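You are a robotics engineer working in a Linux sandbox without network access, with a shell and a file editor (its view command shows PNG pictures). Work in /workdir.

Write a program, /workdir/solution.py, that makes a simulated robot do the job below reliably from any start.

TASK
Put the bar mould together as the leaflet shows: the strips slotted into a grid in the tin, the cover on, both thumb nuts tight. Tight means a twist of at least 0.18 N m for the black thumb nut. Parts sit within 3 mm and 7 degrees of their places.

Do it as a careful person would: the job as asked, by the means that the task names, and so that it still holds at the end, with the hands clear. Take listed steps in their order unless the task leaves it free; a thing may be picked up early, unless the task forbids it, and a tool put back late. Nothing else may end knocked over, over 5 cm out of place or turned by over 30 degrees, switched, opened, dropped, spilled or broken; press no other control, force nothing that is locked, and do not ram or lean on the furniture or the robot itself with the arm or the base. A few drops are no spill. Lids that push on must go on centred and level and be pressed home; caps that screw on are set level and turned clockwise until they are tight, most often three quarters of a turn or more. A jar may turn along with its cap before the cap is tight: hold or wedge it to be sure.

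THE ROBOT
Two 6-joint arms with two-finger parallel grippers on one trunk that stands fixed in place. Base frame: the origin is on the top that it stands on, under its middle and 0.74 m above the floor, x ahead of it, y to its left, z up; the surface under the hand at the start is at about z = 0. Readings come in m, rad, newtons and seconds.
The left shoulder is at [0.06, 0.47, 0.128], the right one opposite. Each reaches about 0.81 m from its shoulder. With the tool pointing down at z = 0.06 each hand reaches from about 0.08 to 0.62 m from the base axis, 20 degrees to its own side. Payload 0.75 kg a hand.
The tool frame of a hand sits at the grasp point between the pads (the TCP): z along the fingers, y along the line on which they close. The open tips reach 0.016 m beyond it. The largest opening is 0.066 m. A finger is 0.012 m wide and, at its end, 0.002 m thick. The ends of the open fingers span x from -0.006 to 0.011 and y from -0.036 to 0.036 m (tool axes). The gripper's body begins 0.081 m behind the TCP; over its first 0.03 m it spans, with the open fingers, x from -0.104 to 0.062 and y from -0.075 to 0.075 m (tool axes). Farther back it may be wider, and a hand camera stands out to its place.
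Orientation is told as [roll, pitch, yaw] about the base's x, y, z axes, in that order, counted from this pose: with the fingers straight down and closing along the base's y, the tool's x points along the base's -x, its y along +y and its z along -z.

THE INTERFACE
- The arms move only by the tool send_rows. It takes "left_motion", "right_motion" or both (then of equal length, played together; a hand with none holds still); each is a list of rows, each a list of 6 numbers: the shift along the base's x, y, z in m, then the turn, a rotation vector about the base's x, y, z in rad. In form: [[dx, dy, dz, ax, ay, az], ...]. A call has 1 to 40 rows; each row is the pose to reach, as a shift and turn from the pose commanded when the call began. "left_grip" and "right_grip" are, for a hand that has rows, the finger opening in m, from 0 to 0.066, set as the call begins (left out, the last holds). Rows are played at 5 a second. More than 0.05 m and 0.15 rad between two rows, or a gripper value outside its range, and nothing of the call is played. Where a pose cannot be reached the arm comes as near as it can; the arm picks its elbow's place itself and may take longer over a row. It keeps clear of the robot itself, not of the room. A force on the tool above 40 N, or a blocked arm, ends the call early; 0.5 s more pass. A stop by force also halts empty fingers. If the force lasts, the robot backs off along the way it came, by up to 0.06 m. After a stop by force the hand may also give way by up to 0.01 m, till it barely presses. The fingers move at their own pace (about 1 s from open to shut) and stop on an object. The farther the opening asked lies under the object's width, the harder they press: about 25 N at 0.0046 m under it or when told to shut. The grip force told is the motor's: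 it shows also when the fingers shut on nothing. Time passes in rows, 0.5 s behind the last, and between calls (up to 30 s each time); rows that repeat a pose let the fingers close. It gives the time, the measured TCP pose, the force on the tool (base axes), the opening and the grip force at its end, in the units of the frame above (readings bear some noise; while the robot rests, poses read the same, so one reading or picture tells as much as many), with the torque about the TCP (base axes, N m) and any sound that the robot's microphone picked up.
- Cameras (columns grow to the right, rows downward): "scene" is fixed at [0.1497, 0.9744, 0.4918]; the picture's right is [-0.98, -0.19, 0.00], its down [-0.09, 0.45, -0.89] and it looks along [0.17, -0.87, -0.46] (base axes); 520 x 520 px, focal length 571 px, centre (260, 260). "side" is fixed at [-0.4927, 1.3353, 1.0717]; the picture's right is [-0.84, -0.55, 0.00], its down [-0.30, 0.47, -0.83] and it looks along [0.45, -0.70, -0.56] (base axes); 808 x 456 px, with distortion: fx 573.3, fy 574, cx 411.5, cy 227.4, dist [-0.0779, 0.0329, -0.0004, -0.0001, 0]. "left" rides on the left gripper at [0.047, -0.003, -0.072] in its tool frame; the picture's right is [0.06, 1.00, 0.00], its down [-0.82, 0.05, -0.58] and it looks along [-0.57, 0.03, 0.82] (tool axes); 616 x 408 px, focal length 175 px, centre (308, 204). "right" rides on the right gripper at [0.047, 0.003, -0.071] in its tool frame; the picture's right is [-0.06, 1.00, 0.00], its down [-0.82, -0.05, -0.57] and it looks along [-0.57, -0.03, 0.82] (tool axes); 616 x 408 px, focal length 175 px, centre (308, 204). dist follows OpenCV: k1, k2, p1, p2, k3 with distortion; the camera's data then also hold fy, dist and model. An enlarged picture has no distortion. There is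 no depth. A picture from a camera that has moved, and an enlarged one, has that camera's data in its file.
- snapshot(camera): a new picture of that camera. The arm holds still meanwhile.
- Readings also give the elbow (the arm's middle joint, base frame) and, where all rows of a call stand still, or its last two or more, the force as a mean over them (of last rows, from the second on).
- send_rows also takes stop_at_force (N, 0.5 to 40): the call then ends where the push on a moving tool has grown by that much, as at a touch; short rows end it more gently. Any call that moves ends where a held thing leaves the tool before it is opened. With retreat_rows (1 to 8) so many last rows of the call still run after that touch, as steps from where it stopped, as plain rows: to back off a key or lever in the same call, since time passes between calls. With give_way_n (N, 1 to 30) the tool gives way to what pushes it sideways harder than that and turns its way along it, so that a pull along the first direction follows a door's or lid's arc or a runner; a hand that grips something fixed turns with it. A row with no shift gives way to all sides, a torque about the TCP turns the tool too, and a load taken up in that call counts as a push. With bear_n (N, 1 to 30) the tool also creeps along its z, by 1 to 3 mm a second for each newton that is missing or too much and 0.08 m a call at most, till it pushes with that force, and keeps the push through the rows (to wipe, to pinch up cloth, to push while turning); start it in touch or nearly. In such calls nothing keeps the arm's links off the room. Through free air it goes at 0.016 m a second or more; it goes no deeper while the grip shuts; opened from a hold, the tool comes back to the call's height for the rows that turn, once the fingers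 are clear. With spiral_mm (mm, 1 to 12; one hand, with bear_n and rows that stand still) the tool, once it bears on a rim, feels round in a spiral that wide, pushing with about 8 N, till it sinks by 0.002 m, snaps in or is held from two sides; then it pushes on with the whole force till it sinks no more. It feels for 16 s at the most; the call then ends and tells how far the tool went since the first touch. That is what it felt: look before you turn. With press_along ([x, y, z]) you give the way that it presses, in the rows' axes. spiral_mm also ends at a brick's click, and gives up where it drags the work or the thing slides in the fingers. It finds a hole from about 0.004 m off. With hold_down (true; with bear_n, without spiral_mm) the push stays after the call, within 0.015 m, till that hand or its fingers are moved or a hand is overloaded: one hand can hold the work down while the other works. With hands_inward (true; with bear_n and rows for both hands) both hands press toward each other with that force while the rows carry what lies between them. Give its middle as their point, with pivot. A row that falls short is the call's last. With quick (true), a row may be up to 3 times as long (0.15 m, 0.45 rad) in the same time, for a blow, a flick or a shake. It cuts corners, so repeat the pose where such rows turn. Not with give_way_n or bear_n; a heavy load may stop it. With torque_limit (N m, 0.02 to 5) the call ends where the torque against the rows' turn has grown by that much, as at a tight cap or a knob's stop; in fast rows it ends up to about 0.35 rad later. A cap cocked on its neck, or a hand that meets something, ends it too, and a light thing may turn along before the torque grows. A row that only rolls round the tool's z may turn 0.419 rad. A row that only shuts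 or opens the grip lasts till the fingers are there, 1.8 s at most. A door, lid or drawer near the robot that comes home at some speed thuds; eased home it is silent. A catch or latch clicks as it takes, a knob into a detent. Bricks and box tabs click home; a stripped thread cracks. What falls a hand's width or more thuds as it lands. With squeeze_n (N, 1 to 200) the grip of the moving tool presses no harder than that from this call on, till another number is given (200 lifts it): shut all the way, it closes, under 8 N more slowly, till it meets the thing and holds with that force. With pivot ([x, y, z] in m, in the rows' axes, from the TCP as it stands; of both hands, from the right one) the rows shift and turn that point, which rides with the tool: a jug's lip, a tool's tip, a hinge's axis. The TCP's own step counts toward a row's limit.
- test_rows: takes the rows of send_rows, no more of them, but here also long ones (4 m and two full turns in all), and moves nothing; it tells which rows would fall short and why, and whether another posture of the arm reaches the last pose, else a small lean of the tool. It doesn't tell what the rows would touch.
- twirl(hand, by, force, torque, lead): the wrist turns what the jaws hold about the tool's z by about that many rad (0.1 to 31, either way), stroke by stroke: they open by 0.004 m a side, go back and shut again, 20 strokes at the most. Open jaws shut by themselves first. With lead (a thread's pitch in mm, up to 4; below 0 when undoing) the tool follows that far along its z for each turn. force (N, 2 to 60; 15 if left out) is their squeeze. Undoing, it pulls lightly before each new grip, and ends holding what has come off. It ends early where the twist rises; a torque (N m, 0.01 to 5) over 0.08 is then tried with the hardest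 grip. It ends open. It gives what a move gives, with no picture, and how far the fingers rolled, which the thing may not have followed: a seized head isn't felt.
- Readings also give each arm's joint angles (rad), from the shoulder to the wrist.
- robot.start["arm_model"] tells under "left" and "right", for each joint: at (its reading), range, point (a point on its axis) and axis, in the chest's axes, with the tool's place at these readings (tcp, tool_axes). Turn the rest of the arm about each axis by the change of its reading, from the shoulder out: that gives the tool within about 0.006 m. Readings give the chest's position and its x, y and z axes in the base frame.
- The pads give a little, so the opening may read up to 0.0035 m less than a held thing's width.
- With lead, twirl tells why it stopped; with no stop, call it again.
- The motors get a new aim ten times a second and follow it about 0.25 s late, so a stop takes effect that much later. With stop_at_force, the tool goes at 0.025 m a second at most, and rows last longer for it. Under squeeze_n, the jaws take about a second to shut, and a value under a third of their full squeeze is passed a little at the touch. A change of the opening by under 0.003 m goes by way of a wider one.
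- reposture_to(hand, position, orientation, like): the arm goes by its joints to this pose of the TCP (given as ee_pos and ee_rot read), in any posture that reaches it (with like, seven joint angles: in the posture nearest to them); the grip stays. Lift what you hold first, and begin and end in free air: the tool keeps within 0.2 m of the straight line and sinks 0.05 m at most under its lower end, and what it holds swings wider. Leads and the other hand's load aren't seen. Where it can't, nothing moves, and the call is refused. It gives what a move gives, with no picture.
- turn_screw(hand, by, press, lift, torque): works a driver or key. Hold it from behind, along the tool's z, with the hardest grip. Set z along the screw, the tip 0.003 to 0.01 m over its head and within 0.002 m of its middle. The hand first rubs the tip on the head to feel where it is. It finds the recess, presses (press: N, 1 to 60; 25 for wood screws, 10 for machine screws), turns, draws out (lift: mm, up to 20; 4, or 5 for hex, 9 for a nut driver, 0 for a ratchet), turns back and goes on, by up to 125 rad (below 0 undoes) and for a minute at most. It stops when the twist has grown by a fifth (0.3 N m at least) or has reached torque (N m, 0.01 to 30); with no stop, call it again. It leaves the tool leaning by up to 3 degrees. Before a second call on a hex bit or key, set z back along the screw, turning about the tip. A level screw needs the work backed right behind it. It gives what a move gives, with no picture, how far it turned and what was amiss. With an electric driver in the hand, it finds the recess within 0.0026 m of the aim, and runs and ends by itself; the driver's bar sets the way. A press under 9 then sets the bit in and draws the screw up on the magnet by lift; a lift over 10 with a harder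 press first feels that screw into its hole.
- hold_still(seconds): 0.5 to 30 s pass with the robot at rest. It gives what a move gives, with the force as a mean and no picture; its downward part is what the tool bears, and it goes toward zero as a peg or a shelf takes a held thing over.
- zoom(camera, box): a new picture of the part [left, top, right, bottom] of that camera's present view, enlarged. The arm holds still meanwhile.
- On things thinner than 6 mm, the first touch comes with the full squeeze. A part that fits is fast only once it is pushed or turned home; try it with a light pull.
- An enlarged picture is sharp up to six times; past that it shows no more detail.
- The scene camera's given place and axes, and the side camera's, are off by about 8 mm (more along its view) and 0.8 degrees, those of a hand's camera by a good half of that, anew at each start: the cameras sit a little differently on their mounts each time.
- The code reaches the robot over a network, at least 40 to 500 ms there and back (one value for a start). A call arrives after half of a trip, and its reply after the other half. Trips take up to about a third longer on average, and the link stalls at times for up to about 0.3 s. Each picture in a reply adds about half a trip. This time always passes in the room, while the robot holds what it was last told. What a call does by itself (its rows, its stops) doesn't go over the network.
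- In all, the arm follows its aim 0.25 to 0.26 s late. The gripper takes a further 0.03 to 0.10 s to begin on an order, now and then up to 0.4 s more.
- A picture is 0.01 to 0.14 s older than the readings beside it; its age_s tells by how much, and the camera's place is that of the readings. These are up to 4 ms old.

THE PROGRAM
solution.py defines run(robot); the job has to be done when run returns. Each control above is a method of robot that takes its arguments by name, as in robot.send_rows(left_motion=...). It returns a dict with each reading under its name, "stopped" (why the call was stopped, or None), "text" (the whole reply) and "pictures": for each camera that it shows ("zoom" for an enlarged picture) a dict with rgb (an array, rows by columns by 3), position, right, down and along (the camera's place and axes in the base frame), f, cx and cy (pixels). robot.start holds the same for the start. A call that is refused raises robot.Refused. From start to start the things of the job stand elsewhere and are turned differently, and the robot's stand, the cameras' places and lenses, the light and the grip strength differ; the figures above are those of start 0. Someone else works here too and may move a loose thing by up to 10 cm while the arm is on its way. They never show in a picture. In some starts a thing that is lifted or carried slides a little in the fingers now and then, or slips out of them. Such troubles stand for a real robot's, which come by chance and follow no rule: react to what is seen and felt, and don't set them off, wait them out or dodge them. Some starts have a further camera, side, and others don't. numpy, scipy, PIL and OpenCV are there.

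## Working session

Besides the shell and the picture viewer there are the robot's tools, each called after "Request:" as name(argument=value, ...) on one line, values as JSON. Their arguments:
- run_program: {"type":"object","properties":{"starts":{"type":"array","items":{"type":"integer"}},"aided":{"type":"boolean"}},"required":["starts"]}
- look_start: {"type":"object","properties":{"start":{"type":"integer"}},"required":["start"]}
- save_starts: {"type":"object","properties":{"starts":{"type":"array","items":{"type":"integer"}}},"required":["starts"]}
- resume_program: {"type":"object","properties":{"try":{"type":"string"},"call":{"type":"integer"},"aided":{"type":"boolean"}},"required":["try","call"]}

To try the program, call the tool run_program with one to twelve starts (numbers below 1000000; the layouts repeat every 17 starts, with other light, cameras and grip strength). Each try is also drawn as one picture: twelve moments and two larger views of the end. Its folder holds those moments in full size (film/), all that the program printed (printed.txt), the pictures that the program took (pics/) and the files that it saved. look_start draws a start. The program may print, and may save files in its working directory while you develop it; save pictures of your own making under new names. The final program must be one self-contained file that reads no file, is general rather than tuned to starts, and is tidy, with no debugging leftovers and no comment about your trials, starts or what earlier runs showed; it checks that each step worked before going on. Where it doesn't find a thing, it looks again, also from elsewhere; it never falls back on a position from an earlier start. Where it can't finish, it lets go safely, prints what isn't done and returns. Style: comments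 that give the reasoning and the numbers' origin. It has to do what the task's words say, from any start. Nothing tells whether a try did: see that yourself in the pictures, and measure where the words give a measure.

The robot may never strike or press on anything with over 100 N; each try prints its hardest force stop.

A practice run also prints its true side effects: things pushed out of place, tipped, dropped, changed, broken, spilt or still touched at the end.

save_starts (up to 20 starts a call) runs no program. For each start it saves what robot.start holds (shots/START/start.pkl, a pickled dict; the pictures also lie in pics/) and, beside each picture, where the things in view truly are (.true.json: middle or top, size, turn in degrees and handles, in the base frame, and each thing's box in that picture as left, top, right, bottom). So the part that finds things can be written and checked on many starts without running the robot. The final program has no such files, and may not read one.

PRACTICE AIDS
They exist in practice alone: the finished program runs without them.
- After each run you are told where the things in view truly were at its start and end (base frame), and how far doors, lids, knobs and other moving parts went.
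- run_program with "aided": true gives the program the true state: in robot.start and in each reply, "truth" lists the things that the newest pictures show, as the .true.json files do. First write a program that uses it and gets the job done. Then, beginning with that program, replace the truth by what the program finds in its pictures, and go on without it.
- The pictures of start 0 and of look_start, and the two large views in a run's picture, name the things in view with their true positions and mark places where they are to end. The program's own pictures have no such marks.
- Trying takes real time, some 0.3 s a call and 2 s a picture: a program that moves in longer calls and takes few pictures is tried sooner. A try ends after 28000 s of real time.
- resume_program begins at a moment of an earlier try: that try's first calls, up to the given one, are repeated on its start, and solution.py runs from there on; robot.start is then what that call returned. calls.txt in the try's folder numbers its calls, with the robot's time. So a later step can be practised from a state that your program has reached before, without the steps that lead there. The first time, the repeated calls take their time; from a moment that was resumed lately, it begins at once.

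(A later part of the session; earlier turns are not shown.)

Request:
run_program(starts=[205,206,210,211,212,213,214,215,216,217,218,219], aided=true)

```text
start 205: the program ran to its end; ended at 876 s after 486 calls; force stops 0; side effects: none; picture: runs/024_start205/film.png
truly, at the start (base frame, m): long slotted strip middle [0.241, 0.45, 0.019], turned -90.0 degrees; long slotted strip middle [0.277, 0.45, 0.019], turned -90.0 degrees; long slotted strip middle [0.313, 0.45, 0.019], turned -90.0 degrees; short slotted strip middle [0.349, 0.45, 0.019], turned -90.0 degrees; short slotted strip middle [0.385, 0.45, 0.019], turned -90.0 degrees; short slotted strip middle [0.421, 0.45, 0.019], turned -90.0 degrees; short slotted strip middle [0.457, 0.45, 0.019], turned -90.0 degrees; short slotted strip middle [0.493, 0.45, 0.019], turned -90.0 degrees; bar mould cover middle [0.37, -0.118, 0.016], turned 173.0 degrees; black thumb nut middle [0.161, 0.216, 0.008], turned -145.0 degrees; black thumb nut middle [0.496, 0.137, 0.008], turned 48.0 degrees; silver stripper bar middle [0.452, -0.545, 0.016], turned -90.0 degrees; thin guide pillar middle [0.437, -0.32, 0.054], turned -90.0 degrees; dark punch middle [0.367, -0.32, 0.032], turned -90.0 degrees; blue punch plate middle [0.512, -0.545, 0.017], turned -90.0 degrees; round die middle [0.247, -0.47, 0.014], turned -90.0 degrees
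truly, at the end (base frame, m): long slotted strip middle [0.336, 0.186, 0.025], turned -90.0 degrees; long slotted strip middle [0.367, 0.186, 0.025], turned -90.0 degrees; long slotted strip middle [0.399, 0.186, 0.025], turned -90.0 degrees; short slotted strip middle [0.368, 0.122, 0.025], turned 0.0 degrees; short slotted strip middle [0.367, 0.154, 0.025], turned 0.0 degrees; short slotted strip middle [0.368, 0.185, 0.025], turned 0.0 degrees; short slotted strip middle [0.368, 0.217, 0.025], turned 0.0 degrees; short slotted strip middle [0.367, 0.25, 0.025], turned 0.0 degrees; bar mould cover middle [0.368, 0.187, 0.058], turned -90.0 degrees; black thumb nut middle [0.367, 0.072, 0.058], turned -55.0 degrees; black thumb nut middle [0.367, 0.3, 0.053], turned 125.0 degrees; dark punch middle [0.367, -0.32, 0.032], turned -90.0 degrees; round die middle [0.247, -0.415, 0.014], turned -90.0 degrees; round die middle [0.247, -0.47, 0.014], turned -90.0 degrees; brass stop pin middle [0.302, -0.32, 0.019], turned -90.0 degrees; thin guide pillar middle [0.437, -0.32, 0.054], turned -90.0 degrees
strip 1 is in its place
strip 2 is in its place
strip 3 is in its place
strip 4 is in its place
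strip 5 is in its place
strip 6 is in its place
strip 7 is in its place
strip 8 is in its place
the cover is in its place
thumb nut 1 is in its place
thumb nut 2 is in its place
thumb nut 1 is not on its stud
thumb nut 1 is not on its stud
thumb nut 1 is not on its stud
thumb nut 1 is not on its stud
thumb nut 1 is not on its stud
Stopped: five attempts failed. Not done: thumb nut 1 tight, thumb nut 2 tight
calls 487 real 868

start 206: the program ran to its end; ended at 1350 s after 698 calls; force stops 0; side effects: none; picture: runs/024_start206/film.png
truly, at the start (base frame, m): long slotted strip middle [0.241, 0.4, 0.019], turned -90.0 degrees; long slotted strip middle [0.277, 0.4, 0.019], turned -90.0 degrees; long slotted strip middle [0.313, 0.4, 0.019], turned -90.0 degrees; short slotted strip middle [0.349, 0.4, 0.019], turned -90.0 degrees; short slotted strip middle [0.385, 0.4, 0.019], turned -90.0 degrees; short slotted strip middle [0.421, 0.4, 0.019], turned -90.0 degrees; short slotted strip middle [0.457, 0.4, 0.019], turned -90.0 degrees; short slotted strip middle [0.493, 0.4, 0.019], turned -90.0 degrees; bar mould cover middle [0.308, -0.135, 0.016], turned -1.0 degrees; black thumb nut middle [0.251, 0.202, 0.008], turned -87.0 degrees; black thumb nut middle [0.191, 0.079, 0.008], turned 57.0 degrees; thin guide pillar middle [0.437, -0.37, 0.054], turned -90.0 degrees; dark punch middle [0.367, -0.37, 0.032], turned -90.0 degrees; thick guide pillar middle [0.437, -0.31, 0.054], turned -90.0 degrees; brass stop pin middle [0.302, -0.37, 0.019], turned -90.0 degrees; dark punch middle [0.367, -0.31, 0.032], turned -90.0 degrees
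truly, at the end (base frame, m): long slotted strip middle [0.335, 0.134, 0.025], turned -90.0 degrees; long slotted strip middle [0.367, 0.134, 0.025], turned -90.0 degrees; long slotted strip middle [0.399, 0.134, 0.025], turned -90.0 degrees; short slotted strip middle [0.367, 0.069, 0.025], turned 0.0 degrees; short slotted strip middle [0.367, 0.101, 0.025], turned 0.0 degrees; short slotted strip middle [0.367, 0.133, 0.025], turned 0.0 degrees; short slotted strip middle [0.367, 0.165, 0.025], turned 0.0 degrees; short slotted strip middle [0.367, 0.197, 0.025], turned 0.0 degrees; bar mould cover middle [0.367, 0.135, 0.058], turned -90.0 degrees; black thumb nut middle [0.367, 0.248, 0.052], turned -102.0 degrees; black thumb nut middle [0.367, 0.02, 0.052], turned -32.0 degrees; dark punch middle [0.367, -0.37, 0.032], turned -90.0 degrees; brass stop pin middle [0.302, -0.37, 0.019], turned -90.0 degrees; round die middle [0.247, -0.465, 0.014], turned -90.0 degrees; dark punch middle [0.367, -0.31, 0.032], turned -90.0 degrees; thin guide pillar middle [0.437, -0.37, 0.054], turned -90.0 degrees
strip 1 is in its place
strip 2 is in its place
strip 3 is in its place
strip 4 is in its place
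strip 5 is in its place
strip 6 does not go in
strip 6 is in its place
strip 7 is in its place
strip 8 is in its place
the cover is in its place
thumb nut 1 is in its place
thumb nut 2 is in its place
thumb nut 1 is not on its stud
thumb nut 1 is tight
thumb nut 2 is tight
calls 699 real 1294

start 210: the program ran to its end; ended at 1057 s after 627 calls; force stops 0; side effects: none; picture: runs/024_start210/film.png
truly, at the start (base frame, m): long slotted strip middle [0.241, 0.4, 0.019], turned -90.0 degrees; long slotted strip middle [0.277, 0.4, 0.019], turned -90.0 degrees; long slotted strip middle [0.313, 0.4, 0.019], turned -90.0 degrees; short slotted strip middle [0.349, 0.4, 0.019], turned -90.0 degrees; short slotted strip middle [0.385, 0.4, 0.019], turned -90.0 degrees; short slotted strip middle [0.421, 0.4, 0.019], turned -90.0 degrees; short slotted strip middle [0.457, 0.4, 0.019], turned -90.0 degrees; short slotted strip middle [0.493, 0.4, 0.019], turned -90.0 degrees; bar mould cover middle [0.37, -0.169, 0.016], turned -2.0 degrees; black thumb nut middle [0.161, 0.049, 0.008], turned 12.0 degrees; black thumb nut middle [0.444, -0.035, 0.008], turned 174.0 degrees; thin guide pillar middle [0.437, -0.37, 0.054], turned -90.0 degrees; dark punch middle [0.367, -0.37, 0.032], turned -90.0 degrees; thick guide pillar middle [0.437, -0.31, 0.054], turned -90.0 degrees; brass stop pin middle [0.302, -0.37, 0.019], turned -90.0 degrees; dark punch middle [0.367, -0.31, 0.032], turned -90.0 degrees
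truly, at the end (base frame, m): long slotted strip middle [0.335, 0.135, 0.025], turned -90.0 degrees; long slotted strip middle [0.367, 0.135, 0.025], turned -90.0 degrees; long slotted strip middle [0.399, 0.135, 0.025], turned -90.0 degrees; short slotted strip middle [0.367, 0.072, 0.025], turned 0.0 degrees; short slotted strip middle [0.367, 0.103, 0.025], turned 0.0 degrees; short slotted strip middle [0.367, 0.135, 0.025], turned 0.0 degrees; short slotted strip middle [0.367, 0.167, 0.025], turned 0.0 degrees; short slotted strip middle [0.367, 0.198, 0.025], turned 0.0 degrees; bar mould cover middle [0.366, 0.134, 0.058], turned -90.0 degrees; black thumb nut middle [0.367, 0.249, 0.052], turned 61.0 degrees; black thumb nut middle [0.428, 0.011, 0.012], turned -90.0 degrees; dark punch middle [0.367, -0.37, 0.032], turned -90.0 degrees; brass stop pin middle [0.302, -0.37, 0.019], turned -90.0 degrees; round die middle [0.247, -0.465, 0.014], turned -90.0 degrees; dark punch middle [0.367, -0.31, 0.032], turned -90.0 degrees; thin guide pillar middle [0.437, -0.37, 0.054], turned -90.0 degrees
strip 1 is in its place
strip 2 is in its place
strip 3 is in its place
strip 4 is in its place
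strip 5 is in its place
strip 6 is in its place
strip 7 does not go in
strip 7 is in its place
strip 8 is in its place
the cover is in its place
thumb nut 1 is in its place
thumb nut 2 is in its place
thumb nut 1 is tight
thumb nut 2 is not on its stud
thumb nut 2 is not on its stud
thumb nut 2 is not on its stud
thumb nut 2 is not on its stud
thumb nut 2 is not on its stud
Stopped: five attempts failed. Not done: thumb nut 2 tight
calls 628 real 1067

start 211: the program ran to its end; ended at 1083 s after 558 calls; force stops 0; side effects: none; picture: runs/024_start211/film.png
truly, at the start (base frame, m): long slotted strip middle [0.241, 0.4, 0.019], turned -90.0 degrees; long slotted strip middle [0.277, 0.4, 0.019], turned -90.0 degrees; long slotted strip middle [0.313, 0.4, 0.019], turned -90.0 degrees; short slotted strip middle [0.349, 0.4, 0.019], turned -90.0 degrees; short slotted strip middle [0.385, 0.4, 0.019], turned -90.0 degrees; short slotted strip middle [0.421, 0.4, 0.019], turned -90.0 degrees; short slotted strip middle [0.457, 0.4, 0.019], turned -90.0 degrees; short slotted strip middle [0.493, 0.4, 0.019], turned -90.0 degrees; bar mould cover middle [0.442, -0.158, 0.016], turned 12.0 degrees; black thumb nut middle [0.036, 0.265, 0.008], turned 164.0 degrees; black thumb nut middle [0.233, 0.185, 0.008], turned 3.0 degrees; thin guide pillar middle [0.437, -0.37, 0.054], turned -90.0 degrees; dark punch middle [0.367, -0.37, 0.032], turned -90.0 degrees; thick guide pillar middle [0.437, -0.31, 0.054], turned -90.0 degrees; brass stop pin middle [0.302, -0.37, 0.019], turned -90.0 degrees; dark punch middle [0.367, -0.31, 0.032], turned -90.0 degrees
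truly, at the end (base frame, m): long slotted strip middle [0.335, 0.134, 0.025], turned -90.0 degrees; long slotted strip middle [0.367, 0.134, 0.025], turned -90.0 degrees; long slotted strip middle [0.399, 0.134, 0.025], turned -90.0 degrees; short slotted strip middle [0.368, 0.069, 0.025], turned 0.0 degrees; short slotted strip middle [0.368, 0.101, 0.025], turned 0.0 degrees; short slotted strip middle [0.368, 0.133, 0.025], turned 0.0 degrees; short slotted strip middle [0.367, 0.166, 0.025], turned 0.0 degrees; short slotted strip middle [0.368, 0.197, 0.025], turned 0.0 degrees; bar mould cover middle [0.367, 0.134, 0.058], turned 90.0 degrees; black thumb nut middle [0.367, 0.02, 0.052], turned -126.0 degrees; black thumb nut middle [0.367, 0.248, 0.052], turned 28.0 degrees; dark punch middle [0.367, -0.37, 0.032], turned -90.0 degrees; brass stop pin middle [0.302, -0.37, 0.019], turned -90.0 degrees; round die middle [0.247, -0.465, 0.014], turned -90.0 degrees; dark punch middle [0.367, -0.31, 0.032], turned -90.0 degrees; thin guide pillar middle [0.437, -0.37, 0.054], turned -90.0 degrees
strip 1 is in its place
strip 2 is in its place
strip 3 is in its place
strip 4 is in its place
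strip 5 is in its place
strip 6 is in its place
strip 7 is in its place
strip 8 is in its place
the cover is in its place
thumb nut 1 is in its place
thumb nut 2 is in its place
thumb nut 1 is tight
thumb nut 2 is tight
calls 559 real 1031

start 212: the program ran to its end; ended at 979 s after 579 calls; force stops 0; side effects: none; picture: runs/024_start212/film.png
truly, at the start (base frame, m): long slotted strip middle [0.241, 0.45, 0.019], turned -90.0 degrees; long slotted strip middle [0.277, 0.45, 0.019], turned -90.0 degrees; long slotted strip middle [0.313, 0.45, 0.019], turned -90.0 degrees; short slotted strip middle [0.349, 0.45, 0.019], turned -90.0 degrees; short slotted strip middle [0.385, 0.45, 0.019], turned -90.0 degrees; short slotted strip middle [0.421, 0.45, 0.019], turned -90.0 degrees; short slotted strip middle [0.457, 0.45, 0.019], turned -90.0 degrees; short slotted strip middle [0.493, 0.45, 0.019], turned -90.0 degrees; bar mould cover middle [0.253, -0.098, 0.016], turned -139.0 degrees; black thumb nut middle [0.241, 0.21, 0.008], turned 69.0 degrees; black thumb nut middle [0.481, 0.179, 0.008], turned -52.0 degrees; silver stripper bar middle [0.452, -0.545, 0.016], turned -90.0 degrees; thin guide pillar middle [0.437, -0.32, 0.054], turned -90.0 degrees; dark punch middle [0.367, -0.32, 0.032], turned -90.0 degrees; blue punch plate middle [0.512, -0.545, 0.017], turned -90.0 degrees; round die middle [0.247, -0.47, 0.014], turned -90.0 degrees
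truly, at the end (base frame, m): long slotted strip middle [0.336, 0.185, 0.025], turned -90.0 degrees; long slotted strip middle [0.368, 0.185, 0.025], turned -90.0 degrees; long slotted strip middle [0.4, 0.185, 0.025], turned -90.0 degrees; short slotted strip middle [0.368, 0.121, 0.025], turned 0.0 degrees; short slotted strip middle [0.368, 0.154, 0.025], turned 0.0 degrees; short slotted strip middle [0.368, 0.185, 0.025], turned 0.0 degrees; short slotted strip middle [0.368, 0.217, 0.025], turned 180.0 degrees; short slotted strip middle [0.369, 0.249, 0.025], turned -180.0 degrees; bar mould cover middle [0.367, 0.186, 0.058], turned -90.0 degrees; black thumb nut middle [0.368, 0.3, 0.052], turned 58.0 degrees; black thumb nut middle [0.368, 0.072, 0.052], turned 89.0 degrees; dark punch middle [0.367, -0.32, 0.032], turned -90.0 degrees; round die middle [0.247, -0.415, 0.014], turned -90.0 degrees; round die middle [0.247, -0.47, 0.014], turned -90.0 degrees; brass stop pin middle [0.302, -0.32, 0.019], turned -90.0 degrees; thin guide pillar middle [0.437, -0.32, 0.054], turned -90.0 degrees
strip 1 is in its place
strip 2 is in its place
strip 3 is in its place
strip 4 is in its place
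strip 5 is in its place
strip 6 is in its place
strip 7 is in its place
strip 8 is in its place
the cover is in its place
thumb nut 1 is not where it was
thumb nut 1 is in its place
thumb nut 2 is not where it was
thumb nut 2 is in its place
thumb nut 1 is tight
thumb nut 2 is tight
calls 580 real 1008

start 213: the program ran to its end; ended at 3 s after 1 calls; force stops 0; side effects: none; picture: runs/024_start213/film.png
truly, at the start (base frame, m): long slotted strip middle [0.241, 0.4, 0.019], turned -90.0 degrees; long slotted strip middle [0.277, 0.4, 0.019], turned -90.0 degrees; long slotted strip middle [0.313, 0.4, 0.019], turned -90.0 degrees; short slotted strip middle [0.349, 0.4, 0.019], turned -90.0 degrees; short slotted strip middle [0.385, 0.4, 0.019], turned -90.0 degrees; short slotted strip middle [0.421, 0.4, 0.019], turned -90.0 degrees; short slotted strip middle [0.457, 0.4, 0.019], turned -90.0 degrees; short slotted strip middle [0.493, 0.4, 0.019], turned -90.0 degrees; bar mould cover middle [0.248, -0.127, 0.016], turned 163.0 degrees; black thumb nut middle [0.471, 0.087, 0.008], turned -81.0 degrees; black thumb nut middle [0.241, 0.103, 0.008], turned -29.0 degrees; bar mould tin middle [0.367, 0.135, 0.032], turned -90.0 degrees; leaflet middle [0.621, 0.087, 0.133], turned -92.0 degrees; dark punch middle [0.367, -0.31, 0.032], turned -90.0 degrees; brass stop pin middle [0.302, -0.31, 0.019], turned -90.0 degrees; thick guide pillar middle [0.437, -0.31, 0.054], turned -90.0 degrees
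truly, at the end (base frame, m): long slotted strip middle [0.241, 0.4, 0.019], turned -90.0 degrees; long slotted strip middle [0.277, 0.4, 0.019], turned -90.0 degrees; long slotted strip middle [0.313, 0.4, 0.019], turned -90.0 degrees; short slotted strip middle [0.349, 0.4, 0.019], turned -90.0 degrees; short slotted strip middle [0.385, 0.4, 0.019], turned -90.0 degrees; short slotted strip middle [0.421, 0.4, 0.019], turned -90.0 degrees; short slotted strip middle [0.457, 0.4, 0.019], turned -90.0 degrees; short slotted strip middle [0.493, 0.4, 0.019], turned -90.0 degrees; bar mould cover middle [0.248, -0.127, 0.016], turned 163.0 degrees; black thumb nut middle [0.471, 0.087, 0.008], turned -81.0 degrees; black thumb nut middle [0.241, 0.103, 0.008], turned -29.0 degrees; bar mould tin middle [0.367, 0.135, 0.032], turned -90.0 degrees; leaflet middle [0.621, 0.087, 0.133], turned -92.0 degrees; dark punch middle [0.367, -0.31, 0.032], turned -90.0 degrees; brass stop pin middle [0.302, -0.31, 0.019], turned -90.0 degrees; thick guide pillar middle [0.437, -0.31, 0.054], turned -90.0 degrees
Stopped: the right arm does not reach [ 0.3  -0.42  0.25]. Not done: strip 1 in its place, strip 2 in its place, strip 3 in its place, strip 4 in its place, strip 5 in its place, strip 6 in its place, strip 7 in its place, strip 8 in its place, the cover in its place, thumb nut 1 in its place, thumb nut 2 in its place, thumb nut 1 tight, thumb nut 2 tight
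ravel
    self.go(station, grip=grip)
    ~~~~~~~^^^^^^^^^^^^^^^^^^^^
  File "solution.py", line 1461, in _go2
    r=_go(s,goal,*a,**k);say('go',s.side[0],goal[:3,3]*1000,'off',gap(goal,s.pose())*1000,'F',s.reply[s.side+'_force'],'w',s.opening);return r
  File "solution.py", line 713, in go
    postures = self.route(self.angles, goal, step)
  File "solution.py", line 652, in route
    start, last = self.pose(first), self.posture(goal, first)
                                    ~~~~~~~~~~~~^^^^^^^^^^^^^
  File "solution.py", line 642, in posture
    raise Trouble(f"the {self.side} arm does not reach {pose[:3, 3].round(3)}")
<run_path>.Trouble: the right arm does not reach [ 0.3  -0.42  0.25]

calls 2 real 3

start 214: the program ran to its end; ended at 923 s after 523 calls; force stops 0; side effects: none; picture: runs/024_start214/film.png
truly, at the start (base frame, m): long slotted strip middle [0.191, 0.5, 0.019], turned -90.0 degrees; long slotted strip middle [0.227, 0.5, 0.019], turned -90.0 degrees; long slotted strip middle [0.263, 0.5, 0.019], turned -90.0 degrees; short slotted strip middle [0.299, 0.5, 0.019], turned -90.0 degrees; short slotted strip middle [0.335, 0.5, 0.019], turned -90.0 degrees; short slotted strip middle [0.371, 0.5, 0.019], turned -90.0 degrees; short slotted strip middle [0.407, 0.5, 0.019], turned -90.0 degrees; short slotted strip middle [0.443, 0.5, 0.019], turned -90.0 degrees; bar mould cover middle [0.279, -0.049, 0.016], turned -164.0 degrees; black thumb nut middle [0.191, 0.214, 0.008], turned -52.0 degrees; black thumb nut middle [0.435, 0.169, 0.008], turned -164.0 degrees; silver stripper bar middle [0.402, -0.495, 0.016], turned -90.0 degrees; blue punch plate middle [0.462, -0.495, 0.017], turned -90.0 degrees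; leaflet middle [0.596, -0.495, 0.133], turned -90.0 degrees; thin guide pillar middle [0.387, -0.27, 0.054], turned -90.0 degrees; dark punch middle [0.317, -0.27, 0.032], turned -90.0 degrees
truly, at the end (base frame, m): long slotted strip middle [0.285, 0.235, 0.025], turned -90.0 degrees; long slotted strip middle [0.317, 0.235, 0.025], turned 90.0 degrees; long slotted strip middle [0.349, 0.235, 0.025], turned 90.0 degrees; short slotted strip middle [0.316, 0.171, 0.025], turned -180.0 degrees; short slotted strip middle [0.317, 0.202, 0.025], turned -180.0 degrees; short slotted strip middle [0.317, 0.235, 0.025], turned -180.0 degrees; short slotted strip middle [0.317, 0.267, 0.025], turned 180.0 degrees; short slotted strip middle [0.317, 0.298, 0.025], turned 180.0 degrees; bar mould cover middle [0.317, 0.234, 0.058], turned 90.0 degrees; black thumb nut middle [0.317, 0.349, 0.052], turned -32.0 degrees; black thumb nut middle [0.316, 0.121, 0.052], turned -15.0 degrees; round die middle [0.197, -0.42, 0.014], turned -90.0 degrees; dark punch middle [0.317, -0.27, 0.032], turned -90.0 degrees; round die middle [0.197, -0.365, 0.014], turned -90.0 degrees; thin guide pillar middle [0.387, -0.27, 0.054], turned -90.0 degrees; silver stripper bar middle [0.402, -0.495, 0.016], turned -90.0 degrees
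strip 1 is in its place
strip 2 is in its place
strip 3 is in its place
strip 4 is in its place
strip 5 is in its place
strip 6 is in its place
strip 7 is in its place
strip 8 is in its place
the cover is in its place
thumb nut 1 is not where it was
thumb nut 1 is in its place
thumb nut 2 is not where it was
thumb nut 2 is in its place
thumb nut 1 is not on its stud
thumb nut 1 is tight
thumb nut 2 is tight
calls 524 real 977

start 215: the program ran to its end; ended at 907 s after 473 calls; force stops 0; side effects: none; picture: runs/024_start215/film.png
truly, at the start (base frame, m): long slotted strip middle [0.241, 0.5, 0.019], turned -90.0 degrees; long slotted strip middle [0.277, 0.5, 0.019], turned -90.0 degrees; long slotted strip middle [0.313, 0.5, 0.019], turned -90.0 degrees; short slotted strip middle [0.349, 0.5, 0.019], turned -90.0 degrees; short slotted strip middle [0.385, 0.5, 0.019], turned -90.0 degrees; short slotted strip middle [0.421, 0.5, 0.019], turned -90.0 degrees; short slotted strip middle [0.457, 0.5, 0.019], turned -90.0 degrees; short slotted strip middle [0.493, 0.5, 0.019], turned -90.0 degrees; bar mould cover middle [0.363, -0.041, 0.016], turned 16.0 degrees; black thumb nut middle [0.204, 0.416, 0.008], turned 160.0 degrees; black thumb nut middle [0.168, 0.329, 0.008], turned -59.0 degrees; silver stripper bar middle [0.452, -0.495, 0.016], turned -90.0 degrees; blue punch plate middle [0.512, -0.495, 0.017], turned -90.0 degrees; round die middle [0.247, -0.42, 0.014], turned -90.0 degrees; thin guide pillar middle [0.437, -0.27, 0.054], turned -90.0 degrees; dark punch middle [0.367, -0.27, 0.032], turned -90.0 degrees
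truly, at the end (base frame, m): long slotted strip middle [0.335, 0.236, 0.025], turned 90.0 degrees; long slotted strip middle [0.367, 0.236, 0.025], turned -90.0 degrees; long slotted strip middle [0.399, 0.236, 0.025], turned -90.0 degrees; short slotted strip middle [0.367, 0.173, 0.025], turned -180.0 degrees; short slotted strip middle [0.367, 0.203, 0.025], turned 0.0 degrees; short slotted strip middle [0.367, 0.236, 0.025], turned 0.0 degrees; short slotted strip middle [0.368, 0.267, 0.025], turned 0.0 degrees; short slotted strip middle [0.367, 0.3, 0.025], turned 0.0 degrees; bar mould cover middle [0.367, 0.237, 0.058], turned -89.0 degrees; black thumb nut middle [0.367, 0.122, 0.058], turned 160.0 degrees; black thumb nut middle [0.367, 0.35, 0.053], turned 64.0 degrees; round die middle [0.247, -0.42, 0.014], turned -90.0 degrees; round die middle [0.247, -0.365, 0.014], turned -90.0 degrees; dark punch middle [0.367, -0.27, 0.032], turned -90.0 degrees; brass stop pin middle [0.302, -0.27, 0.019], turned -90.0 degrees; thin guide pillar middle [0.437, -0.27, 0.054], turned -90.0 degrees
strip 1 is in its place
strip 2 is in its place
strip 3 is in its place
strip 4 is in its place
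strip 5 is in its place
strip 6 is in its place
strip 7 is in its place
strip 8 is in its place
the cover is in its place
thumb nut 1 is in its place
thumb nut 2 is in its place
thumb nut 1 is not on its stud
thumb nut 1 is not on its stud
thumb nut 1 is not on its stud
thumb nut 1 is not on its stud
thumb nut 1 is not on its stud
Stopped: five attempts failed. Not done: thumb nut 1 tight, thumb nut 2 tight
calls 474 real 837

start 216: the program ran to its end; ended at 827 s after 507 calls; force stops 0; side effects: none; picture: runs/024_start216/film.png
truly, at the start (base frame, m): long slotted strip middle [0.241, 0.4, 0.019], turned -90.0 degrees; long slotted strip middle [0.277, 0.4, 0.019], turned -90.0 degrees; long slotted strip middle [0.313, 0.4, 0.019], turned -90.0 degrees; short slotted strip middle [0.349, 0.4, 0.019], turned -90.0 degrees; short slotted strip middle [0.385, 0.4, 0.019], turned -90.0 degrees; short slotted strip middle [0.421, 0.4, 0.019], turned -90.0 degrees; short slotted strip middle [0.457, 0.4, 0.019], turned -90.0 degrees; short slotted strip middle [0.493, 0.4, 0.019], turned -90.0 degrees; bar mould cover middle [0.227, -0.112, 0.016], turned 166.0 degrees; black thumb nut middle [0.177, 0.087, 0.008], turned -34.0 degrees; black thumb nut middle [0.483, 0.074, 0.008], turned -150.0 degrees; thin guide pillar middle [0.437, -0.37, 0.054], turned -90.0 degrees; dark punch middle [0.367, -0.37, 0.032], turned -90.0 degrees; thick guide pillar middle [0.437, -0.31, 0.054], turned -90.0 degrees; brass stop pin middle [0.302, -0.37, 0.019], turned -90.0 degrees; dark punch middle [0.367, -0.31, 0.032], turned -90.0 degrees
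truly, at the end (base frame, m): long slotted strip middle [0.334, 0.135, 0.025], turned -90.0 degrees; long slotted strip middle [0.366, 0.135, 0.025], turned -90.0 degrees; long slotted strip middle [0.399, 0.135, 0.025], turned -90.0 degrees; short slotted strip middle [0.367, 0.071, 0.025], turned 0.0 degrees; short slotted strip middle [0.367, 0.103, 0.025], turned 0.0 degrees; short slotted strip middle [0.367, 0.135, 0.025], turned 0.0 degrees; short slotted strip middle [0.367, 0.167, 0.025], turned 0.0 degrees; short slotted strip middle [0.366, 0.2, 0.025], turned 0.0 degrees; bar mould cover middle [0.367, 0.135, 0.058], turned 90.0 degrees; black thumb nut middle [0.366, 0.25, 0.052], turned -19.0 degrees; black thumb nut middle [0.44, -0.012, 0.008], turned -19.0 degrees; dark punch middle [0.367, -0.37, 0.032], turned -90.0 degrees; brass stop pin middle [0.302, -0.37, 0.019], turned -90.0 degrees; round die middle [0.247, -0.465, 0.014], turned -90.0 degrees; dark punch middle [0.367, -0.31, 0.032], turned -90.0 degrees; thin guide pillar middle [0.437, -0.37, 0.054], turned -90.0 degrees
strip 1 is in its place
strip 2 is in its place
strip 3 is in its place
strip 4 is in its place
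strip 5 is in its place
strip 6 is in its place
strip 7 is in its place
strip 8 is in its place
the cover is in its place
thumb nut 1 is in its place
thumb nut 2 is not where it was
thumb nut 2 is in its place
thumb nut 1 is tight
thumb nut 2 is not on its stud
thumb nut 2 is not on its stud
thumb nut 2 is not on its stud
thumb nut 2 is not on its stud
thumb nut 2 is not on its stud
Stopped: five attempts failed. Not done: thumb nut 2 tight
calls 508 real 865

start 217: the program ran to its end; ended at 1206 s after 606 calls; force stops 0; side effects: none; picture: runs/024_start217/film.png
truly, at the start (base frame, m): long slotted strip middle [0.241, 0.4, 0.019], turned -90.0 degrees; long slotted strip middle [0.277, 0.4, 0.019], turned -90.0 degrees; long slotted strip middle [0.313, 0.4, 0.019], turned -90.0 degrees; short slotted strip middle [0.349, 0.4, 0.019], turned -90.0 degrees; short slotted strip middle [0.385, 0.4, 0.019], turned -90.0 degrees; short slotted strip middle [0.421, 0.4, 0.019], turned -90.0 degrees; short slotted strip middle [0.457, 0.4, 0.019], turned -90.0 degrees; short slotted strip middle [0.493, 0.4, 0.019], turned -90.0 degrees; bar mould cover middle [0.439, -0.163, 0.016], turned 6.0 degrees; black thumb nut middle [0.342, -0.039, 0.008], turned 98.0 degrees; black thumb nut middle [0.155, 0.289, 0.008], turned -148.0 degrees; thin guide pillar middle [0.437, -0.37, 0.054], turned -90.0 degrees; dark punch middle [0.367, -0.37, 0.032], turned -90.0 degrees; thick guide pillar middle [0.437, -0.31, 0.054], turned -90.0 degrees; brass stop pin middle [0.302, -0.37, 0.019], turned -90.0 degrees; dark punch middle [0.367, -0.31, 0.032], turned -90.0 degrees
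truly, at the end (base frame, m): long slotted strip middle [0.335, 0.134, 0.025], turned -90.0 degrees; long slotted strip middle [0.367, 0.134, 0.025], turned -90.0 degrees; long slotted strip middle [0.399, 0.134, 0.025], turned -90.0 degrees; short slotted strip middle [0.368, 0.069, 0.025], turned 0.0 degrees; short slotted strip middle [0.367, 0.101, 0.025], turned 0.0 degrees; short slotted strip middle [0.367, 0.134, 0.025], turned 0.0 degrees; short slotted strip middle [0.368, 0.165, 0.025], turned 0.0 degrees; short slotted strip middle [0.367, 0.198, 0.025], turned 0.0 degrees; bar mould cover middle [0.367, 0.134, 0.058], turned 90.0 degrees; black thumb nut middle [0.367, 0.248, 0.052], turned 117.0 degrees; black thumb nut middle [0.367, 0.02, 0.052], turned -109.0 degrees; dark punch middle [0.367, -0.37, 0.032], turned -90.0 degrees; brass stop pin middle [0.302, -0.37, 0.019], turned -90.0 degrees; round die middle [0.247, -0.465, 0.014], turned -90.0 degrees; dark punch middle [0.367, -0.31, 0.032], turned -90.0 degrees; thin guide pillar middle [0.437, -0.37, 0.054], turned -90.0 degrees
strip 1 is in its place
strip 2 is in its place
strip 3 is in its place
strip 4 is in its place
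strip 5 is in its place
strip 6 is in its place
strip 7 is in its place
strip 8 is in its place
the cover is in its place
thumb nut 1 is in its place
thumb nut 2 is in its place
thumb nut 1 is tight
thumb nut 2 is tight
calls 607 real 1107

start 218: the program ran to its end; ended at 1158 s after 729 calls; force stops 0; side effects: none; picture: runs/024_start218/film.png
truly, at the start (base frame, m): long slotted strip middle [0.191, 0.4, 0.019], turned -90.0 degrees; long slotted strip middle [0.227, 0.4, 0.019], turned -90.0 degrees; long slotted strip middle [0.263, 0.4, 0.019], turned -90.0 degrees; short slotted strip middle [0.299, 0.4, 0.019], turned -90.0 degrees; short slotted strip middle [0.335, 0.4, 0.019], turned -90.0 degrees; short slotted strip middle [0.371, 0.4, 0.019], turned -90.0 degrees; short slotted strip middle [0.407, 0.4, 0.019], turned -90.0 degrees; short slotted strip middle [0.443, 0.4, 0.019], turned -90.0 degrees; bar mould cover middle [0.232, -0.081, 0.016], turned -179.0 degrees; black thumb nut middle [0.282, -0.195, 0.008], turned -56.0 degrees; black thumb nut middle [0.103, 0.153, 0.008], turned 23.0 degrees; thin guide pillar middle [0.387, -0.37, 0.054], turned -90.0 degrees; dark punch middle [0.317, -0.37, 0.032], turned -90.0 degrees; thick guide pillar middle [0.387, -0.31, 0.054], turned -90.0 degrees; silver stripper bar middle [0.402, -0.595, 0.016], turned -90.0 degrees; blue punch plate middle [0.462, -0.595, 0.017], turned -90.0 degrees
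truly, at the end (base frame, m): long slotted strip middle [0.285, 0.135, 0.025], turned 89.0 degrees; long slotted strip middle [0.317, 0.135, 0.025], turned -90.0 degrees; long slotted strip middle [0.349, 0.135, 0.025], turned -90.0 degrees; short slotted strip middle [0.316, 0.072, 0.025], turned 0.0 degrees; short slotted strip middle [0.317, 0.103, 0.025], turned -1.0 degrees; short slotted strip middle [0.317, 0.134, 0.025], turned 0.0 degrees; short slotted strip middle [0.317, 0.166, 0.025], turned 0.0 degrees; short slotted strip middle [0.317, 0.199, 0.025], turned 0.0 degrees; bar mould cover middle [0.318, 0.134, 0.058], turned 89.0 degrees; black thumb nut middle [0.316, 0.021, 0.052], turned -2.0 degrees; black thumb nut middle [0.318, 0.249, 0.052], turned 6.0 degrees; dark punch middle [0.317, -0.37, 0.032], turned -90.0 degrees; thin guide pillar middle [0.387, -0.37, 0.054], turned -90.0 degrees; dark punch middle [0.317, -0.31, 0.032], turned -90.0 degrees; brass stop pin middle [0.252, -0.37, 0.019], turned -90.0 degrees; thick guide pillar middle [0.387, -0.31, 0.054], turned -90.0 degrees
strip 1 is in its place
strip 2 is in its place
strip 3 is in its place
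strip 4 is in its place
strip 5 is in its place
strip 6 does not go in
strip 6 does not go in
strip 6 is in its place
strip 7 is in its place
strip 8 is in its place
the cover is in its place
thumb nut 1 is in its place
thumb nut 2 is in its place
thumb nut 1 is tight
thumb nut 2 is tight
calls 730 real 1144

start 219: the program ran to its end; ended at 967 s after 552 calls; force stops 0; side effects: none; picture: runs/024_start219/film.png
truly, at the start (base frame, m): long slotted strip middle [0.241, 0.4, 0.019], turned -90.0 degrees; long slotted strip middle [0.277, 0.4, 0.019], turned -90.0 degrees; long slotted strip middle [0.313, 0.4, 0.019], turned -90.0 degrees; short slotted strip middle [0.349, 0.4, 0.019], turned -90.0 degrees; short slotted strip middle [0.385, 0.4, 0.019], turned -90.0 degrees; short slotted strip middle [0.421, 0.4, 0.019], turned -90.0 degrees; short slotted strip middle [0.457, 0.4, 0.019], turned -90.0 degrees; short slotted strip middle [0.493, 0.4, 0.019], turned -90.0 degrees; bar mould cover middle [0.346, -0.134, 0.016], turned 161.0 degrees; black thumb nut middle [0.199, 0.044, 0.008], turned -2.0 degrees; black thumb nut middle [0.142, 0.242, 0.008], turned 25.0 degrees; thin guide pillar middle [0.437, -0.37, 0.054], turned -90.0 degrees; dark punch middle [0.367, -0.37, 0.032], turned -90.0 degrees; thick guide pillar middle [0.437, -0.31, 0.054], turned -90.0 degrees; brass stop pin middle [0.302, -0.37, 0.019], turned -90.0 degrees; dark punch middle [0.367, -0.31, 0.032], turned -90.0 degrees
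truly, at the end (base frame, m): long slotted strip middle [0.334, 0.135, 0.025], turned -90.0 degrees; long slotted strip middle [0.367, 0.135, 0.025], turned -90.0 degrees; long slotted strip middle [0.398, 0.135, 0.025], turned -90.0 degrees; short slotted strip middle [0.366, 0.071, 0.025], turned 1.0 degrees; short slotted strip middle [0.366, 0.103, 0.025], turned 1.0 degrees; short slotted strip middle [0.367, 0.135, 0.025], turned 1.0 degrees; short slotted strip middle [0.367, 0.167, 0.025], turned 0.0 degrees; short slotted strip middle [0.367, 0.199, 0.025], turned 1.0 degrees; bar mould cover middle [0.366, 0.135, 0.058], turned 90.0 degrees; black thumb nut middle [0.366, 0.25, 0.053], turned -61.0 degrees; black thumb nut middle [0.367, 0.022, 0.058], turned 84.0 degrees; dark punch middle [0.367, -0.37, 0.032], turned -90.0 degrees; brass stop pin middle [0.302, -0.37, 0.019], turned -90.0 degrees; thin guide pillar middle [0.437, -0.37, 0.054], turned -90.0 degrees; dark punch middle [0.367, -0.31, 0.032], turned -90.0 degrees; round die middle [0.247, -0.465, 0.014], turned -90.0 degrees
strip 1 is in its place
strip 2 is in its place
strip 3 is in its place
strip 4 is in its place
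strip 5 is in its place
strip 6 is in its place
strip 7 is in its place
strip 8 is in its place
the cover is in its place
thumb nut 1 is in its place
thumb nut 2 is not where it was
thumb nut 2 is in its place
thumb nut 1 is not on its stud
thumb nut 1 is not on its stud
thumb nut 1 is not on its stud
thumb nut 1 is not on its stud
thumb nut 1 is not on its stud
Stopped: five attempts failed. Not done: thumb nut 1 tight, thumb nut 2 tight
calls 553 real 917
```

```bash
cd /workdir; cat > t <<'E'
#!/bin/bash
# t RUN START from to [grep]: compact trace
awk -v a="$3" -v b="$4" '$0~a{p=1} p&&b!=""&&$0~b{exit} p' /workdir/runs/$1_start$2/trace.txt | grep -E "${5:-.}" | sed -E 's/array//g; s/np.float64//g; s/ +/ /g; s/\[ /[/g; s/ \]/]/g; s/thumb //; s/the commanded pose is now the measured one//' | cut -c1-${W:-170}
E
chmod +x t; for s in 205 215 219; do echo == $s; ./t 024 $s 'CHECKPOINT tighten' '' 'see l thumb|TROUBLE' | sed -E 's/tw \[[^]]*\] //; s/ yaw.*//' | head -13; done
```

```text
== 205
#419 see l nut 1 OK 46/52 st [-0.1 0.1 0.7 -0.6 -3.1 -0.] TRUE-B [3.8 2.2 0.7]
#422 see l nut 1 OK 35/52 st [-0.1 0.1 0.7 4.8 -0.8 0.] TRUE-B [3.8 2.1 0.7]
#429 see l nut 1 OK 34/52 st [-0.1 0.1 -0.3 7.4 1. 0.] TRUE-B [3.8 2.3 1.7]
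#435 see l nut 1 OK 32/52 st [-0.1 0.1 -0.9 9.4 0.8 0.] TRUE-B [3.8 3.3 1.3]
#441 see l nut 1 OK 38/52 st [-0. 0.1 -2.1 11.3 1. 0.] TRUE-B [3.7 2.2 1.4]
#448 see l nut 1 OK 38/52 st [-0. 0.2 -3. 11. 2.6 0.] TRUE-B [3.6 3.1 1.4]
#453 see l nut 1 OK 37/52 st [-0. 0.2 -4. 11.3 3.9 0.] TRUE-B [3.8 2.9 1.4]
#458 see l nut 1 OK 34/52 st [-0. 0.2 -4.5 11.6 5. 0.] TRUE-B [3.8 2.8 1.9]
#463 see l nut 1 NO 28/52 st [-0. 0.2 -4.5 11.6 5. 0.] TRUE-B [3.1 2.7 0.9]
#463 TROUBLE nut 1 is not on its stud
#467 see l nut 1 OK 43/52 st [-0. 0.2 -4.3 11.3 4.5 0.] TRUE-B [2.9 2.9 0.7]
#470 see l nut 1 NO 30/52 st [-0. 0.2 -4.3 11.3 4.5 0.] TRUE-B [2.9 2.9 0.7]
#470 TROUBLE nut 1 is not on its stud
== 215
#400 see l nut 1 OK 49/52 st [-0.1 -0.2 0.6 1.5 0.8 -0.] TRUE-B [-1.6 -1.8 -0.2]
#403 see l nut 1 NO 31/52 st [-0.1 -0.2 0.7 1.6 0.8 -0.] TRUE-B [-1.4 -2. -0.3]
#403 TROUBLE nut 1 is not on its stud
#406 see l nut 1 OK 48/52 st [-0.1 -0.2 0.9 2.3 1.2 -0.] TRUE-B [-1.5 -1.9 -0.5]
#409 see l nut 1 OK 33/52 st [-0.1 -0.2 0.6 -0.6 0.8 0.] TRUE-B [-1.2 -2.1 -0.2]
#414 see l nut 1 OK 37/52 st [-0.1 -0.2 -0.3 -3.3 -1.6 0.] TRUE-B [-1. -2.2 0.7]
#421 see l nut 1 OK 33/52 st [-0.1 -0.2 -1.2 -4.7 -1.2 0.] TRUE-B [-1.2 -1.8 0.7]
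#426 see l nut 1 OK 33/52 st [-0.1 -0.2 -1.9 -6. -1. 0.] TRUE-B [-1.6 -2. 0.4]
#431 see l nut 1 OK 34/52 st [-0.1 -0.2 -2.7 -7.6 -0.2 0.] TRUE-B [-2.1 -2.1 0.2]
#439 see l nut 1 OK 39/52 st [-0.1 -0.2 -3.5 -9.2 1.1 -0.] TRUE-B [-1.8 -1.8 -0.]
#445 see l nut 1 NO 30/52 st [-0.1 -0.2 -3.6 -9.2 1.1 -0.] TRUE-B [-1.8 -2.2 0.]
#445 TROUBLE nut 1 is not on its stud
#449 see l nut 1 OK 41/52 st [-0.1 -0.2 -3.7 -8.7 1.1 -0.] TRUE-B [-1.8 -2.3 0.2]
== 219
#478 see l nut 1 OK 47/52 st [-0. -0.1 0.8 1.7 -1.9 -0.] TRUE-B [3.9 4.8 -0.3]
#481 see l nut 1 OK 35/52 st [-0. -0.1 0.8 -2.8 2.5 -0.] TRUE-B [4.1 4.3 -0.3]
#488 see l nut 1 OK 40/52 st [-0. -0.1 -0.1 -6.1 2.2 0.] TRUE-B [5.5 3.3 0.6]
#494 see l nut 1 OK 37/52 st [-0. -0.1 -1.2 -7.9 3.3 0.] TRUE-B [5. 3.8 0.6]
#500 see l nut 1 OK 38/52 st [-0. -0.1 -2. -9.9 3.8 0.] TRUE-B [5.4 3.5 0.4]
#506 see l nut 1 OK 41/52 st [-0. -0.1 -3. -11.2 2.8 0.] TRUE-B [4.5 3.9 0.4]
#511 see l nut 1 OK 37/52 st [-0. -0.1 -3.9 -12.2 2.9 0.] TRUE-B [5.5 3.9 0.3]
#516 see l nut 1 OK 41/52 st [-0. -0.1 -4.3 -13.5 4.2 0.] TRUE-B [4.8 3.7 0.7]
#522 see l nut 1 NO 31/52 st [-0. -0.1 -4.3 -13.4 4.3 0.] TRUE-B [5.2 4.5 -0.3]
#522 TROUBLE nut 1 is not on its stud
#526 see l nut 1 OK 42/52 st [-0. -0.1 -3.5 -12.7 3.9 0.] TRUE-B [5. 4.5 -1.1]
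#529 see l nut 1 NO 30/52 st [-0. -0.1 -3.5 -12.6 3.9 0.] TRUE-B [5.1 4.6 -1.1]
#529 TROUBLE nut 1 is not on its stud
```

```bash
cd /workdir; for s in 210 216; do echo == $s; ./t 024 $s 'CHECKPOINT thumb_nut_2' 'CHECKPOINT tighten' | sed -E 's/tw \[[^]]*\] //' | tail -27; ./t 024 $s 'CHECKPOINT tighten_thumb_nut_2' '' | head -8; done
```

```text
== 210
#504 go l [351.35 19.58 91.64] off [-0.72 1.37 -6.93 11.39 1.5 -0.48] F [1.9, -2.1, -6.1] w 0.026
#505 go l [359.23 24.18 80.15] off [-0.53 0.93 -1.06 -2.25 0.69 -0.34] F [2.1, -3.4, 2.4] w 0.026
#506 go l [351.35 19.58 91.64] off [1.48 1.72 -4.52 9.12 0.78 2.62] F [-0.4, 0.9, -5.7] w 0.026
#507 go l [359.23 24.18 80.15] off [-0.04 -0.53 0.25 -1.33 -2.01 1.92] F [0.5, -1.9, 3.7] w 0.026
#508 see l nut 2 OK 39/41 HELD st [-0.2 0.5 -0.5 16.7 11.8 0.] TRUE-B [5.3 -3. -0.1] yaw -5.6 tilt 0/1.4
#508 see l the cover OK 50/53 st [1. 0.3 0.6 -0.7 -2. -3.] TRUE-B [4.9 -2.3 0.4] yaw -0.3 tilt 0/0.2
#509 go l [359.1 24.17 66.89] off [5.03 -0.83 6.87 -4.64 -18.04 1.] F [3.3, -6.4, 12.7] w 0.026
#510 go l [364.14 23.33 91.4] off [0.3 0.82 -5.43 12.41 3. 7.08] F [0.6, -1.1, -5.9] w 0.026
#511 go l [359.1 24.17 104.99] off [0.09 -0.51 2.16 0.82 0.15 -1.63] F [1.2, -1.4, -5.9] w 0.026
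#512 see l nut 2 OK 31/42 HELD st [-1.1 2.2 1.3 206.3 119.2 0.5] TRUE-B [4.4 -2.7 1.1] yaw -6.0 tilt 17/12.5
#512 see l the cover OK 125/149 st [1. 0.3 0.6 -0.7 -2.1 -3.] TRUE-B [5. -2.4 0.4] yaw -0.2 tilt 0/0.2
#513 go l [357.26 24.23 97.25] off [-0.91 -1.48 1.49 -0.12 -2.47 -3.48] F [5.4, -13.9, -0.7] w 0.026
#514 go l [350.59 20.52 88.38] off [-0.45 0.38 3.44 -5.87 -2.51 -0.95] F [0.8, -3.1, 2.1] w 0.026
#515 go l [357.26 24.23 80.25] off [-2.07 1.3 -1.18 -3.53 2.16 -3.95] F [-0.9, -0.3, 3.3] w 0.026
#516 go l [350.59 20.52 88.38] off [0.82 1.74 -2.46 8.29 3.66 2.17] F [-0.9, 4.1, -4.7] w 0.026
#517 go l [357.26 24.23 77.25] off [0.16 -0.81 1.63 3.16 -3. -1.11] F [0.3, -1.1, 4.1] w 0.026
#518 go l [350.59 20.52 88.38] off [0.31 0.74 -7.9 13.16 5.66 -1.54] F [1.5, -1.0, -6.5] w 0.026
#519 go l [357.26 24.23 77.25] off [-0.02 0.52 0.21 0.9 2.87 -2.37] F [3.3, -8.4, 0.9] w 0.026
#520 see l nut 2 OK 34/41 HELD st [-1.3 2.4 1.7 248.2 138.5 0.] TRUE-B [4.4 -2.8 -0.3] yaw -6.3 tilt 5/2.8
#520 see l the cover NO 41/53 st [1. 0.3 0.6 -0.7 -2.1 -3.] TRUE-B [5. -2.4 0.4] yaw -0.2 tilt 0/0.2
#521 go l [356.85 24.31 63.6] off [0.67 -0.79 3.07 3.5 -5.41 -2.26] F [-0.5, -3.2, 10.2] w 0.026
#521 >>> let_go nut 2 the tin clock 834.6
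#522 grip l 0.042 w 0.042 0.0
#523 go l [357.16 23.58 92.89] off [0.83 -0.26 -4.73 11.41 1.94 3.86] F [1.2, -0.5, -6.1] w 0.042
#524 go l [357.99 23.32 128.16] off [0.77 -0.77 2.93 -3.33 -1.88 2.67] F [3.3, -7.4, -2.4] w 0.042
#525 see l the cover OK 152/156 st [1. 0.3 0.6 -0.5 -2.4 -3.] TRUE-B [4.2 -3.1 0.4] yaw -0.4 tilt 0/0.3
#525 see l nut 2 OK 47/52 st [0.1 -0.1 1. 3.8 3.1 0.] TRUE-B [3.8 -3.2 -0.2] yaw -8.7 tilt 0/0.3
#602 CHECKPOINT tighten_thumb_nut_2
#602 >>> tighten nut 2 clock 1007.8
#603 go l [358.5 253.64 125.] off [0.02 -0.51 1.72 -2.7 -6.14 -3.06] F [0.3, 0.0, -6.2] w 0.0415
#604 go l [361.6 24.67 120.2] off [0.44 0.7 4.51 -10.75 3.6 -7.58] F [-9.5, 14.5, -4.1] w 0.0415
#605 see l the cover OK 160/172 tw [0.6 0.2 -0.3 1.4 -2.7 -0.6] st [1. -0.1 0.8 -0.9 -1.4 -4.] TRUE-B [5. -3.3 0.2] yaw 0.0 tilt 0/0.2
#605 see l nut 2 OK 47/52 tw [0. 0.3 -0.3 1. 2.9 -0.7] st [0.2 0. 0.7 3.9 5.1 0.] TRUE-B [4.6 -3.6 0.1] yaw -8.2 tilt 0/0.4
#606 go l [361.33 24.52 70.4] off [0.15 -0.46 0.69 -4.88 3.75 -7.91] F [-0.3, -0.5, 4.1] w 0.0415
#607 roll (2.8, 0.3) {} False q6 2.80 w 0.0415 T [0.1, -0.03, -0.03] moved [-1.22 -0.41 -7.] [61.0, -128.0]
== 216
#399 go l [479.89 76.05 47.38] off [-1.24 0.93 -9.39 8.74 11.28 -0.07] F [0.6, -1.3, -6.5] w 0.0249
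#400 go l [478.65 76.99 125.] off [-0.04 0.63 1.51 -2.72 -4.6 0.77] F [0.8, -0.4, -5.4] w 0.0249
#401 see l nut 2 NO 14/37 HELD st [0. 0. 0. 0. 0. 0.] TRUE-B [-0.5 -2.7 0.5] yaw 31.2 tilt 1/0.8
#401 see l the cover NO 18/18 st [-0.5 -0.3 1. 6.1 3.7 0.1] TRUE-B [-1.5 -2.8 -0.3] yaw 0.1 tilt 0/0.3
#401 >>> lower nut 2 clock 613.8
#402 go l [363.74 24.3 125.] off [-0.72 -1.4 3.4 -0.96 -2.65 -1.5] F [5.9, -9.3, -0.6] w 0.0249
#403 go l [363.74 24.3 106.04] off [-1.06 0.27 4.45 -3.05 -6.1 2.79] F [-2.8, 3.7, 2.0] w 0.0249
#404 see l nut 2 OK 18/37 HELD st [0.2 0.1 -0.2 -1.4 -16.4 -0.] TRUE-B [-1. -2.6 0.6] yaw 31.0 tilt 1/1.5
#404 see l the cover OK 125/132 st [-0.5 -0.4 0.9 4.3 3.3 0.1] TRUE-B [-1.4 -2.7 -0.3] yaw 0.1 tilt 0/0.3
#405 go l [363.69 24. 101.29] off [1.04 -0.61 0.44 -1.89 -3.85 0.49] F [-5.7, 8.7, -0.3] w 0.0249
#406 go l [366.51 26.48 93.02] off [-0.76 -0.13 0.05 -0.88 -0.55 -3.9] F [0.2, -1.9, 3.3] w 0.0249
#407 go l [363.69 24. 84.29] off [2.01 1.74 -1.17 -0.96 10.82 5.63] F [0.9, -2.3, 3.9] w 0.0249
#408 go l [366.51 26.48 93.02] off [-1.19 -1.1 -2.39 4.32 -0.96 -5.27] F [4.7, -11.2, -2.1] w 0.0251
#409 go l [363.69 24. 81.29] off [0.98 0.48 0.36 2.24 -2.75 0.47] F [0.1, -0.4, 3.6] w 0.025
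#410 go l [366.51 26.48 93.02] off [-0.99 0.1 -5.45 6.88 -3.16 -4.31] F [0.2, -1.8, -5.8] w 0.025
#411 go l [363.69 24. 81.29] off [-0.41 -0.62 -0.12 -1.72 -8.48 -2.76] F [0.4, -1.7, 5.1] w 0.025
#412 go l [366.51 26.48 93.02] off [-1.43 0.34 -5.77 9.7 0.09 -1.13] F [0.8, -1.6, -6.0] w 0.025
#413 go l [363.69 24. 81.29] off [0.11 0.11 0.48 0.34 -3.49 0.63] F [1.2, -0.9, 3.2] w 0.025
#414 see l nut 2 OK 20/37 HELD st [0. 0.1 0.1 -3.9 -20.5 -0.] TRUE-B [-1.4 -3.1 0.1] yaw 35.1 tilt 1/0.6
#414 see l the cover OK 112/112 st [-0.5 -0.4 0.9 3.4 3. 0.2] TRUE-B [-1.3 -2.7 -0.2] yaw 0.1 tilt 0/0.2
#415 go l [363.9 23.99 67.93] off [0.21 0.57 2.13 -2.59 -4.8 -0.39] F [-2.2, 3.1, 6.5] w 0.025
#415 >>> let_go nut 2 the tin clock 632.6
#416 grip l 0.042 w 0.0417 0.1
#417 go l [363.93 24.54 97.4] off [0.03 0.62 -4.37 7.77 2.02 0.68] F [2.2, -4.1, -5.0] w 0.0417
#418 go l [363.97 25.16 133.03] off [0.1 0.67 -0.7 4.22 -0.92 4.76] F [1.3, -1.0, -5.9] w 0.0417
#419 see l the cover OK 165/184 st [-0.5 -0.4 0.8 3. 3. 0.1] TRUE-B [-1. -2.4 -0.2] yaw 0.2 tilt 0/0.2
#419 see l nut 2 OK 47/52 st [0. 0.3 -0.3 -4.2 -0.3 0.] TRUE-B [-0.2 -2.6 0.9] yaw 35.2 tilt 0/0.4
#480 CHECKPOINT tighten_thumb_nut_2
#480 >>> tighten nut 2 clock 781.4
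#481 go l [366.23 252.93 125.] off [-0.18 0.55 1.42 -0.38 0.04 2.31] F [0.2, -1.1, -4.3] w 0.0421
#482 go l [367.16 24.72 119.12] off [-1.08 -0.24 3.25 -4.17 -7.73 -4.27] F [-8.4, 12.5, -4.0] w 0.0421
#483 see l the cover OK 167/179 tw [-0.1 -0.3 0.1 -2.4 2.4 -0.6] st [-0.8 -0.2 0.9 2.9 1.9 0.1] TRUE-B [-1.5 -2.6 -0.3] yaw 0.0 tilt 0/0.2
#483 see l nut 2 OK 51/52 tw [0.1 -0.2 0.7 1.2 4.2 0.3] st [0. 0.3 0.4 -3.6 1.9 -0.] TRUE-B [-1.3 -2.6 0.1] yaw 35.0 tilt 0/0.3
#484 go l [367.35 24.57 70.35] off [-0.73 -1.69 1.14 -1.55 -3.43 -1.95] F [0.2, -1.0, 4.0] w 0.0421
#485 roll (2.8, 0.3) {} False q6 2.79 w 0.0421 T [-0.04, -0.04, -0.01] moved [0.73 0.64 -5.19] [-19.0, -145.0]
```

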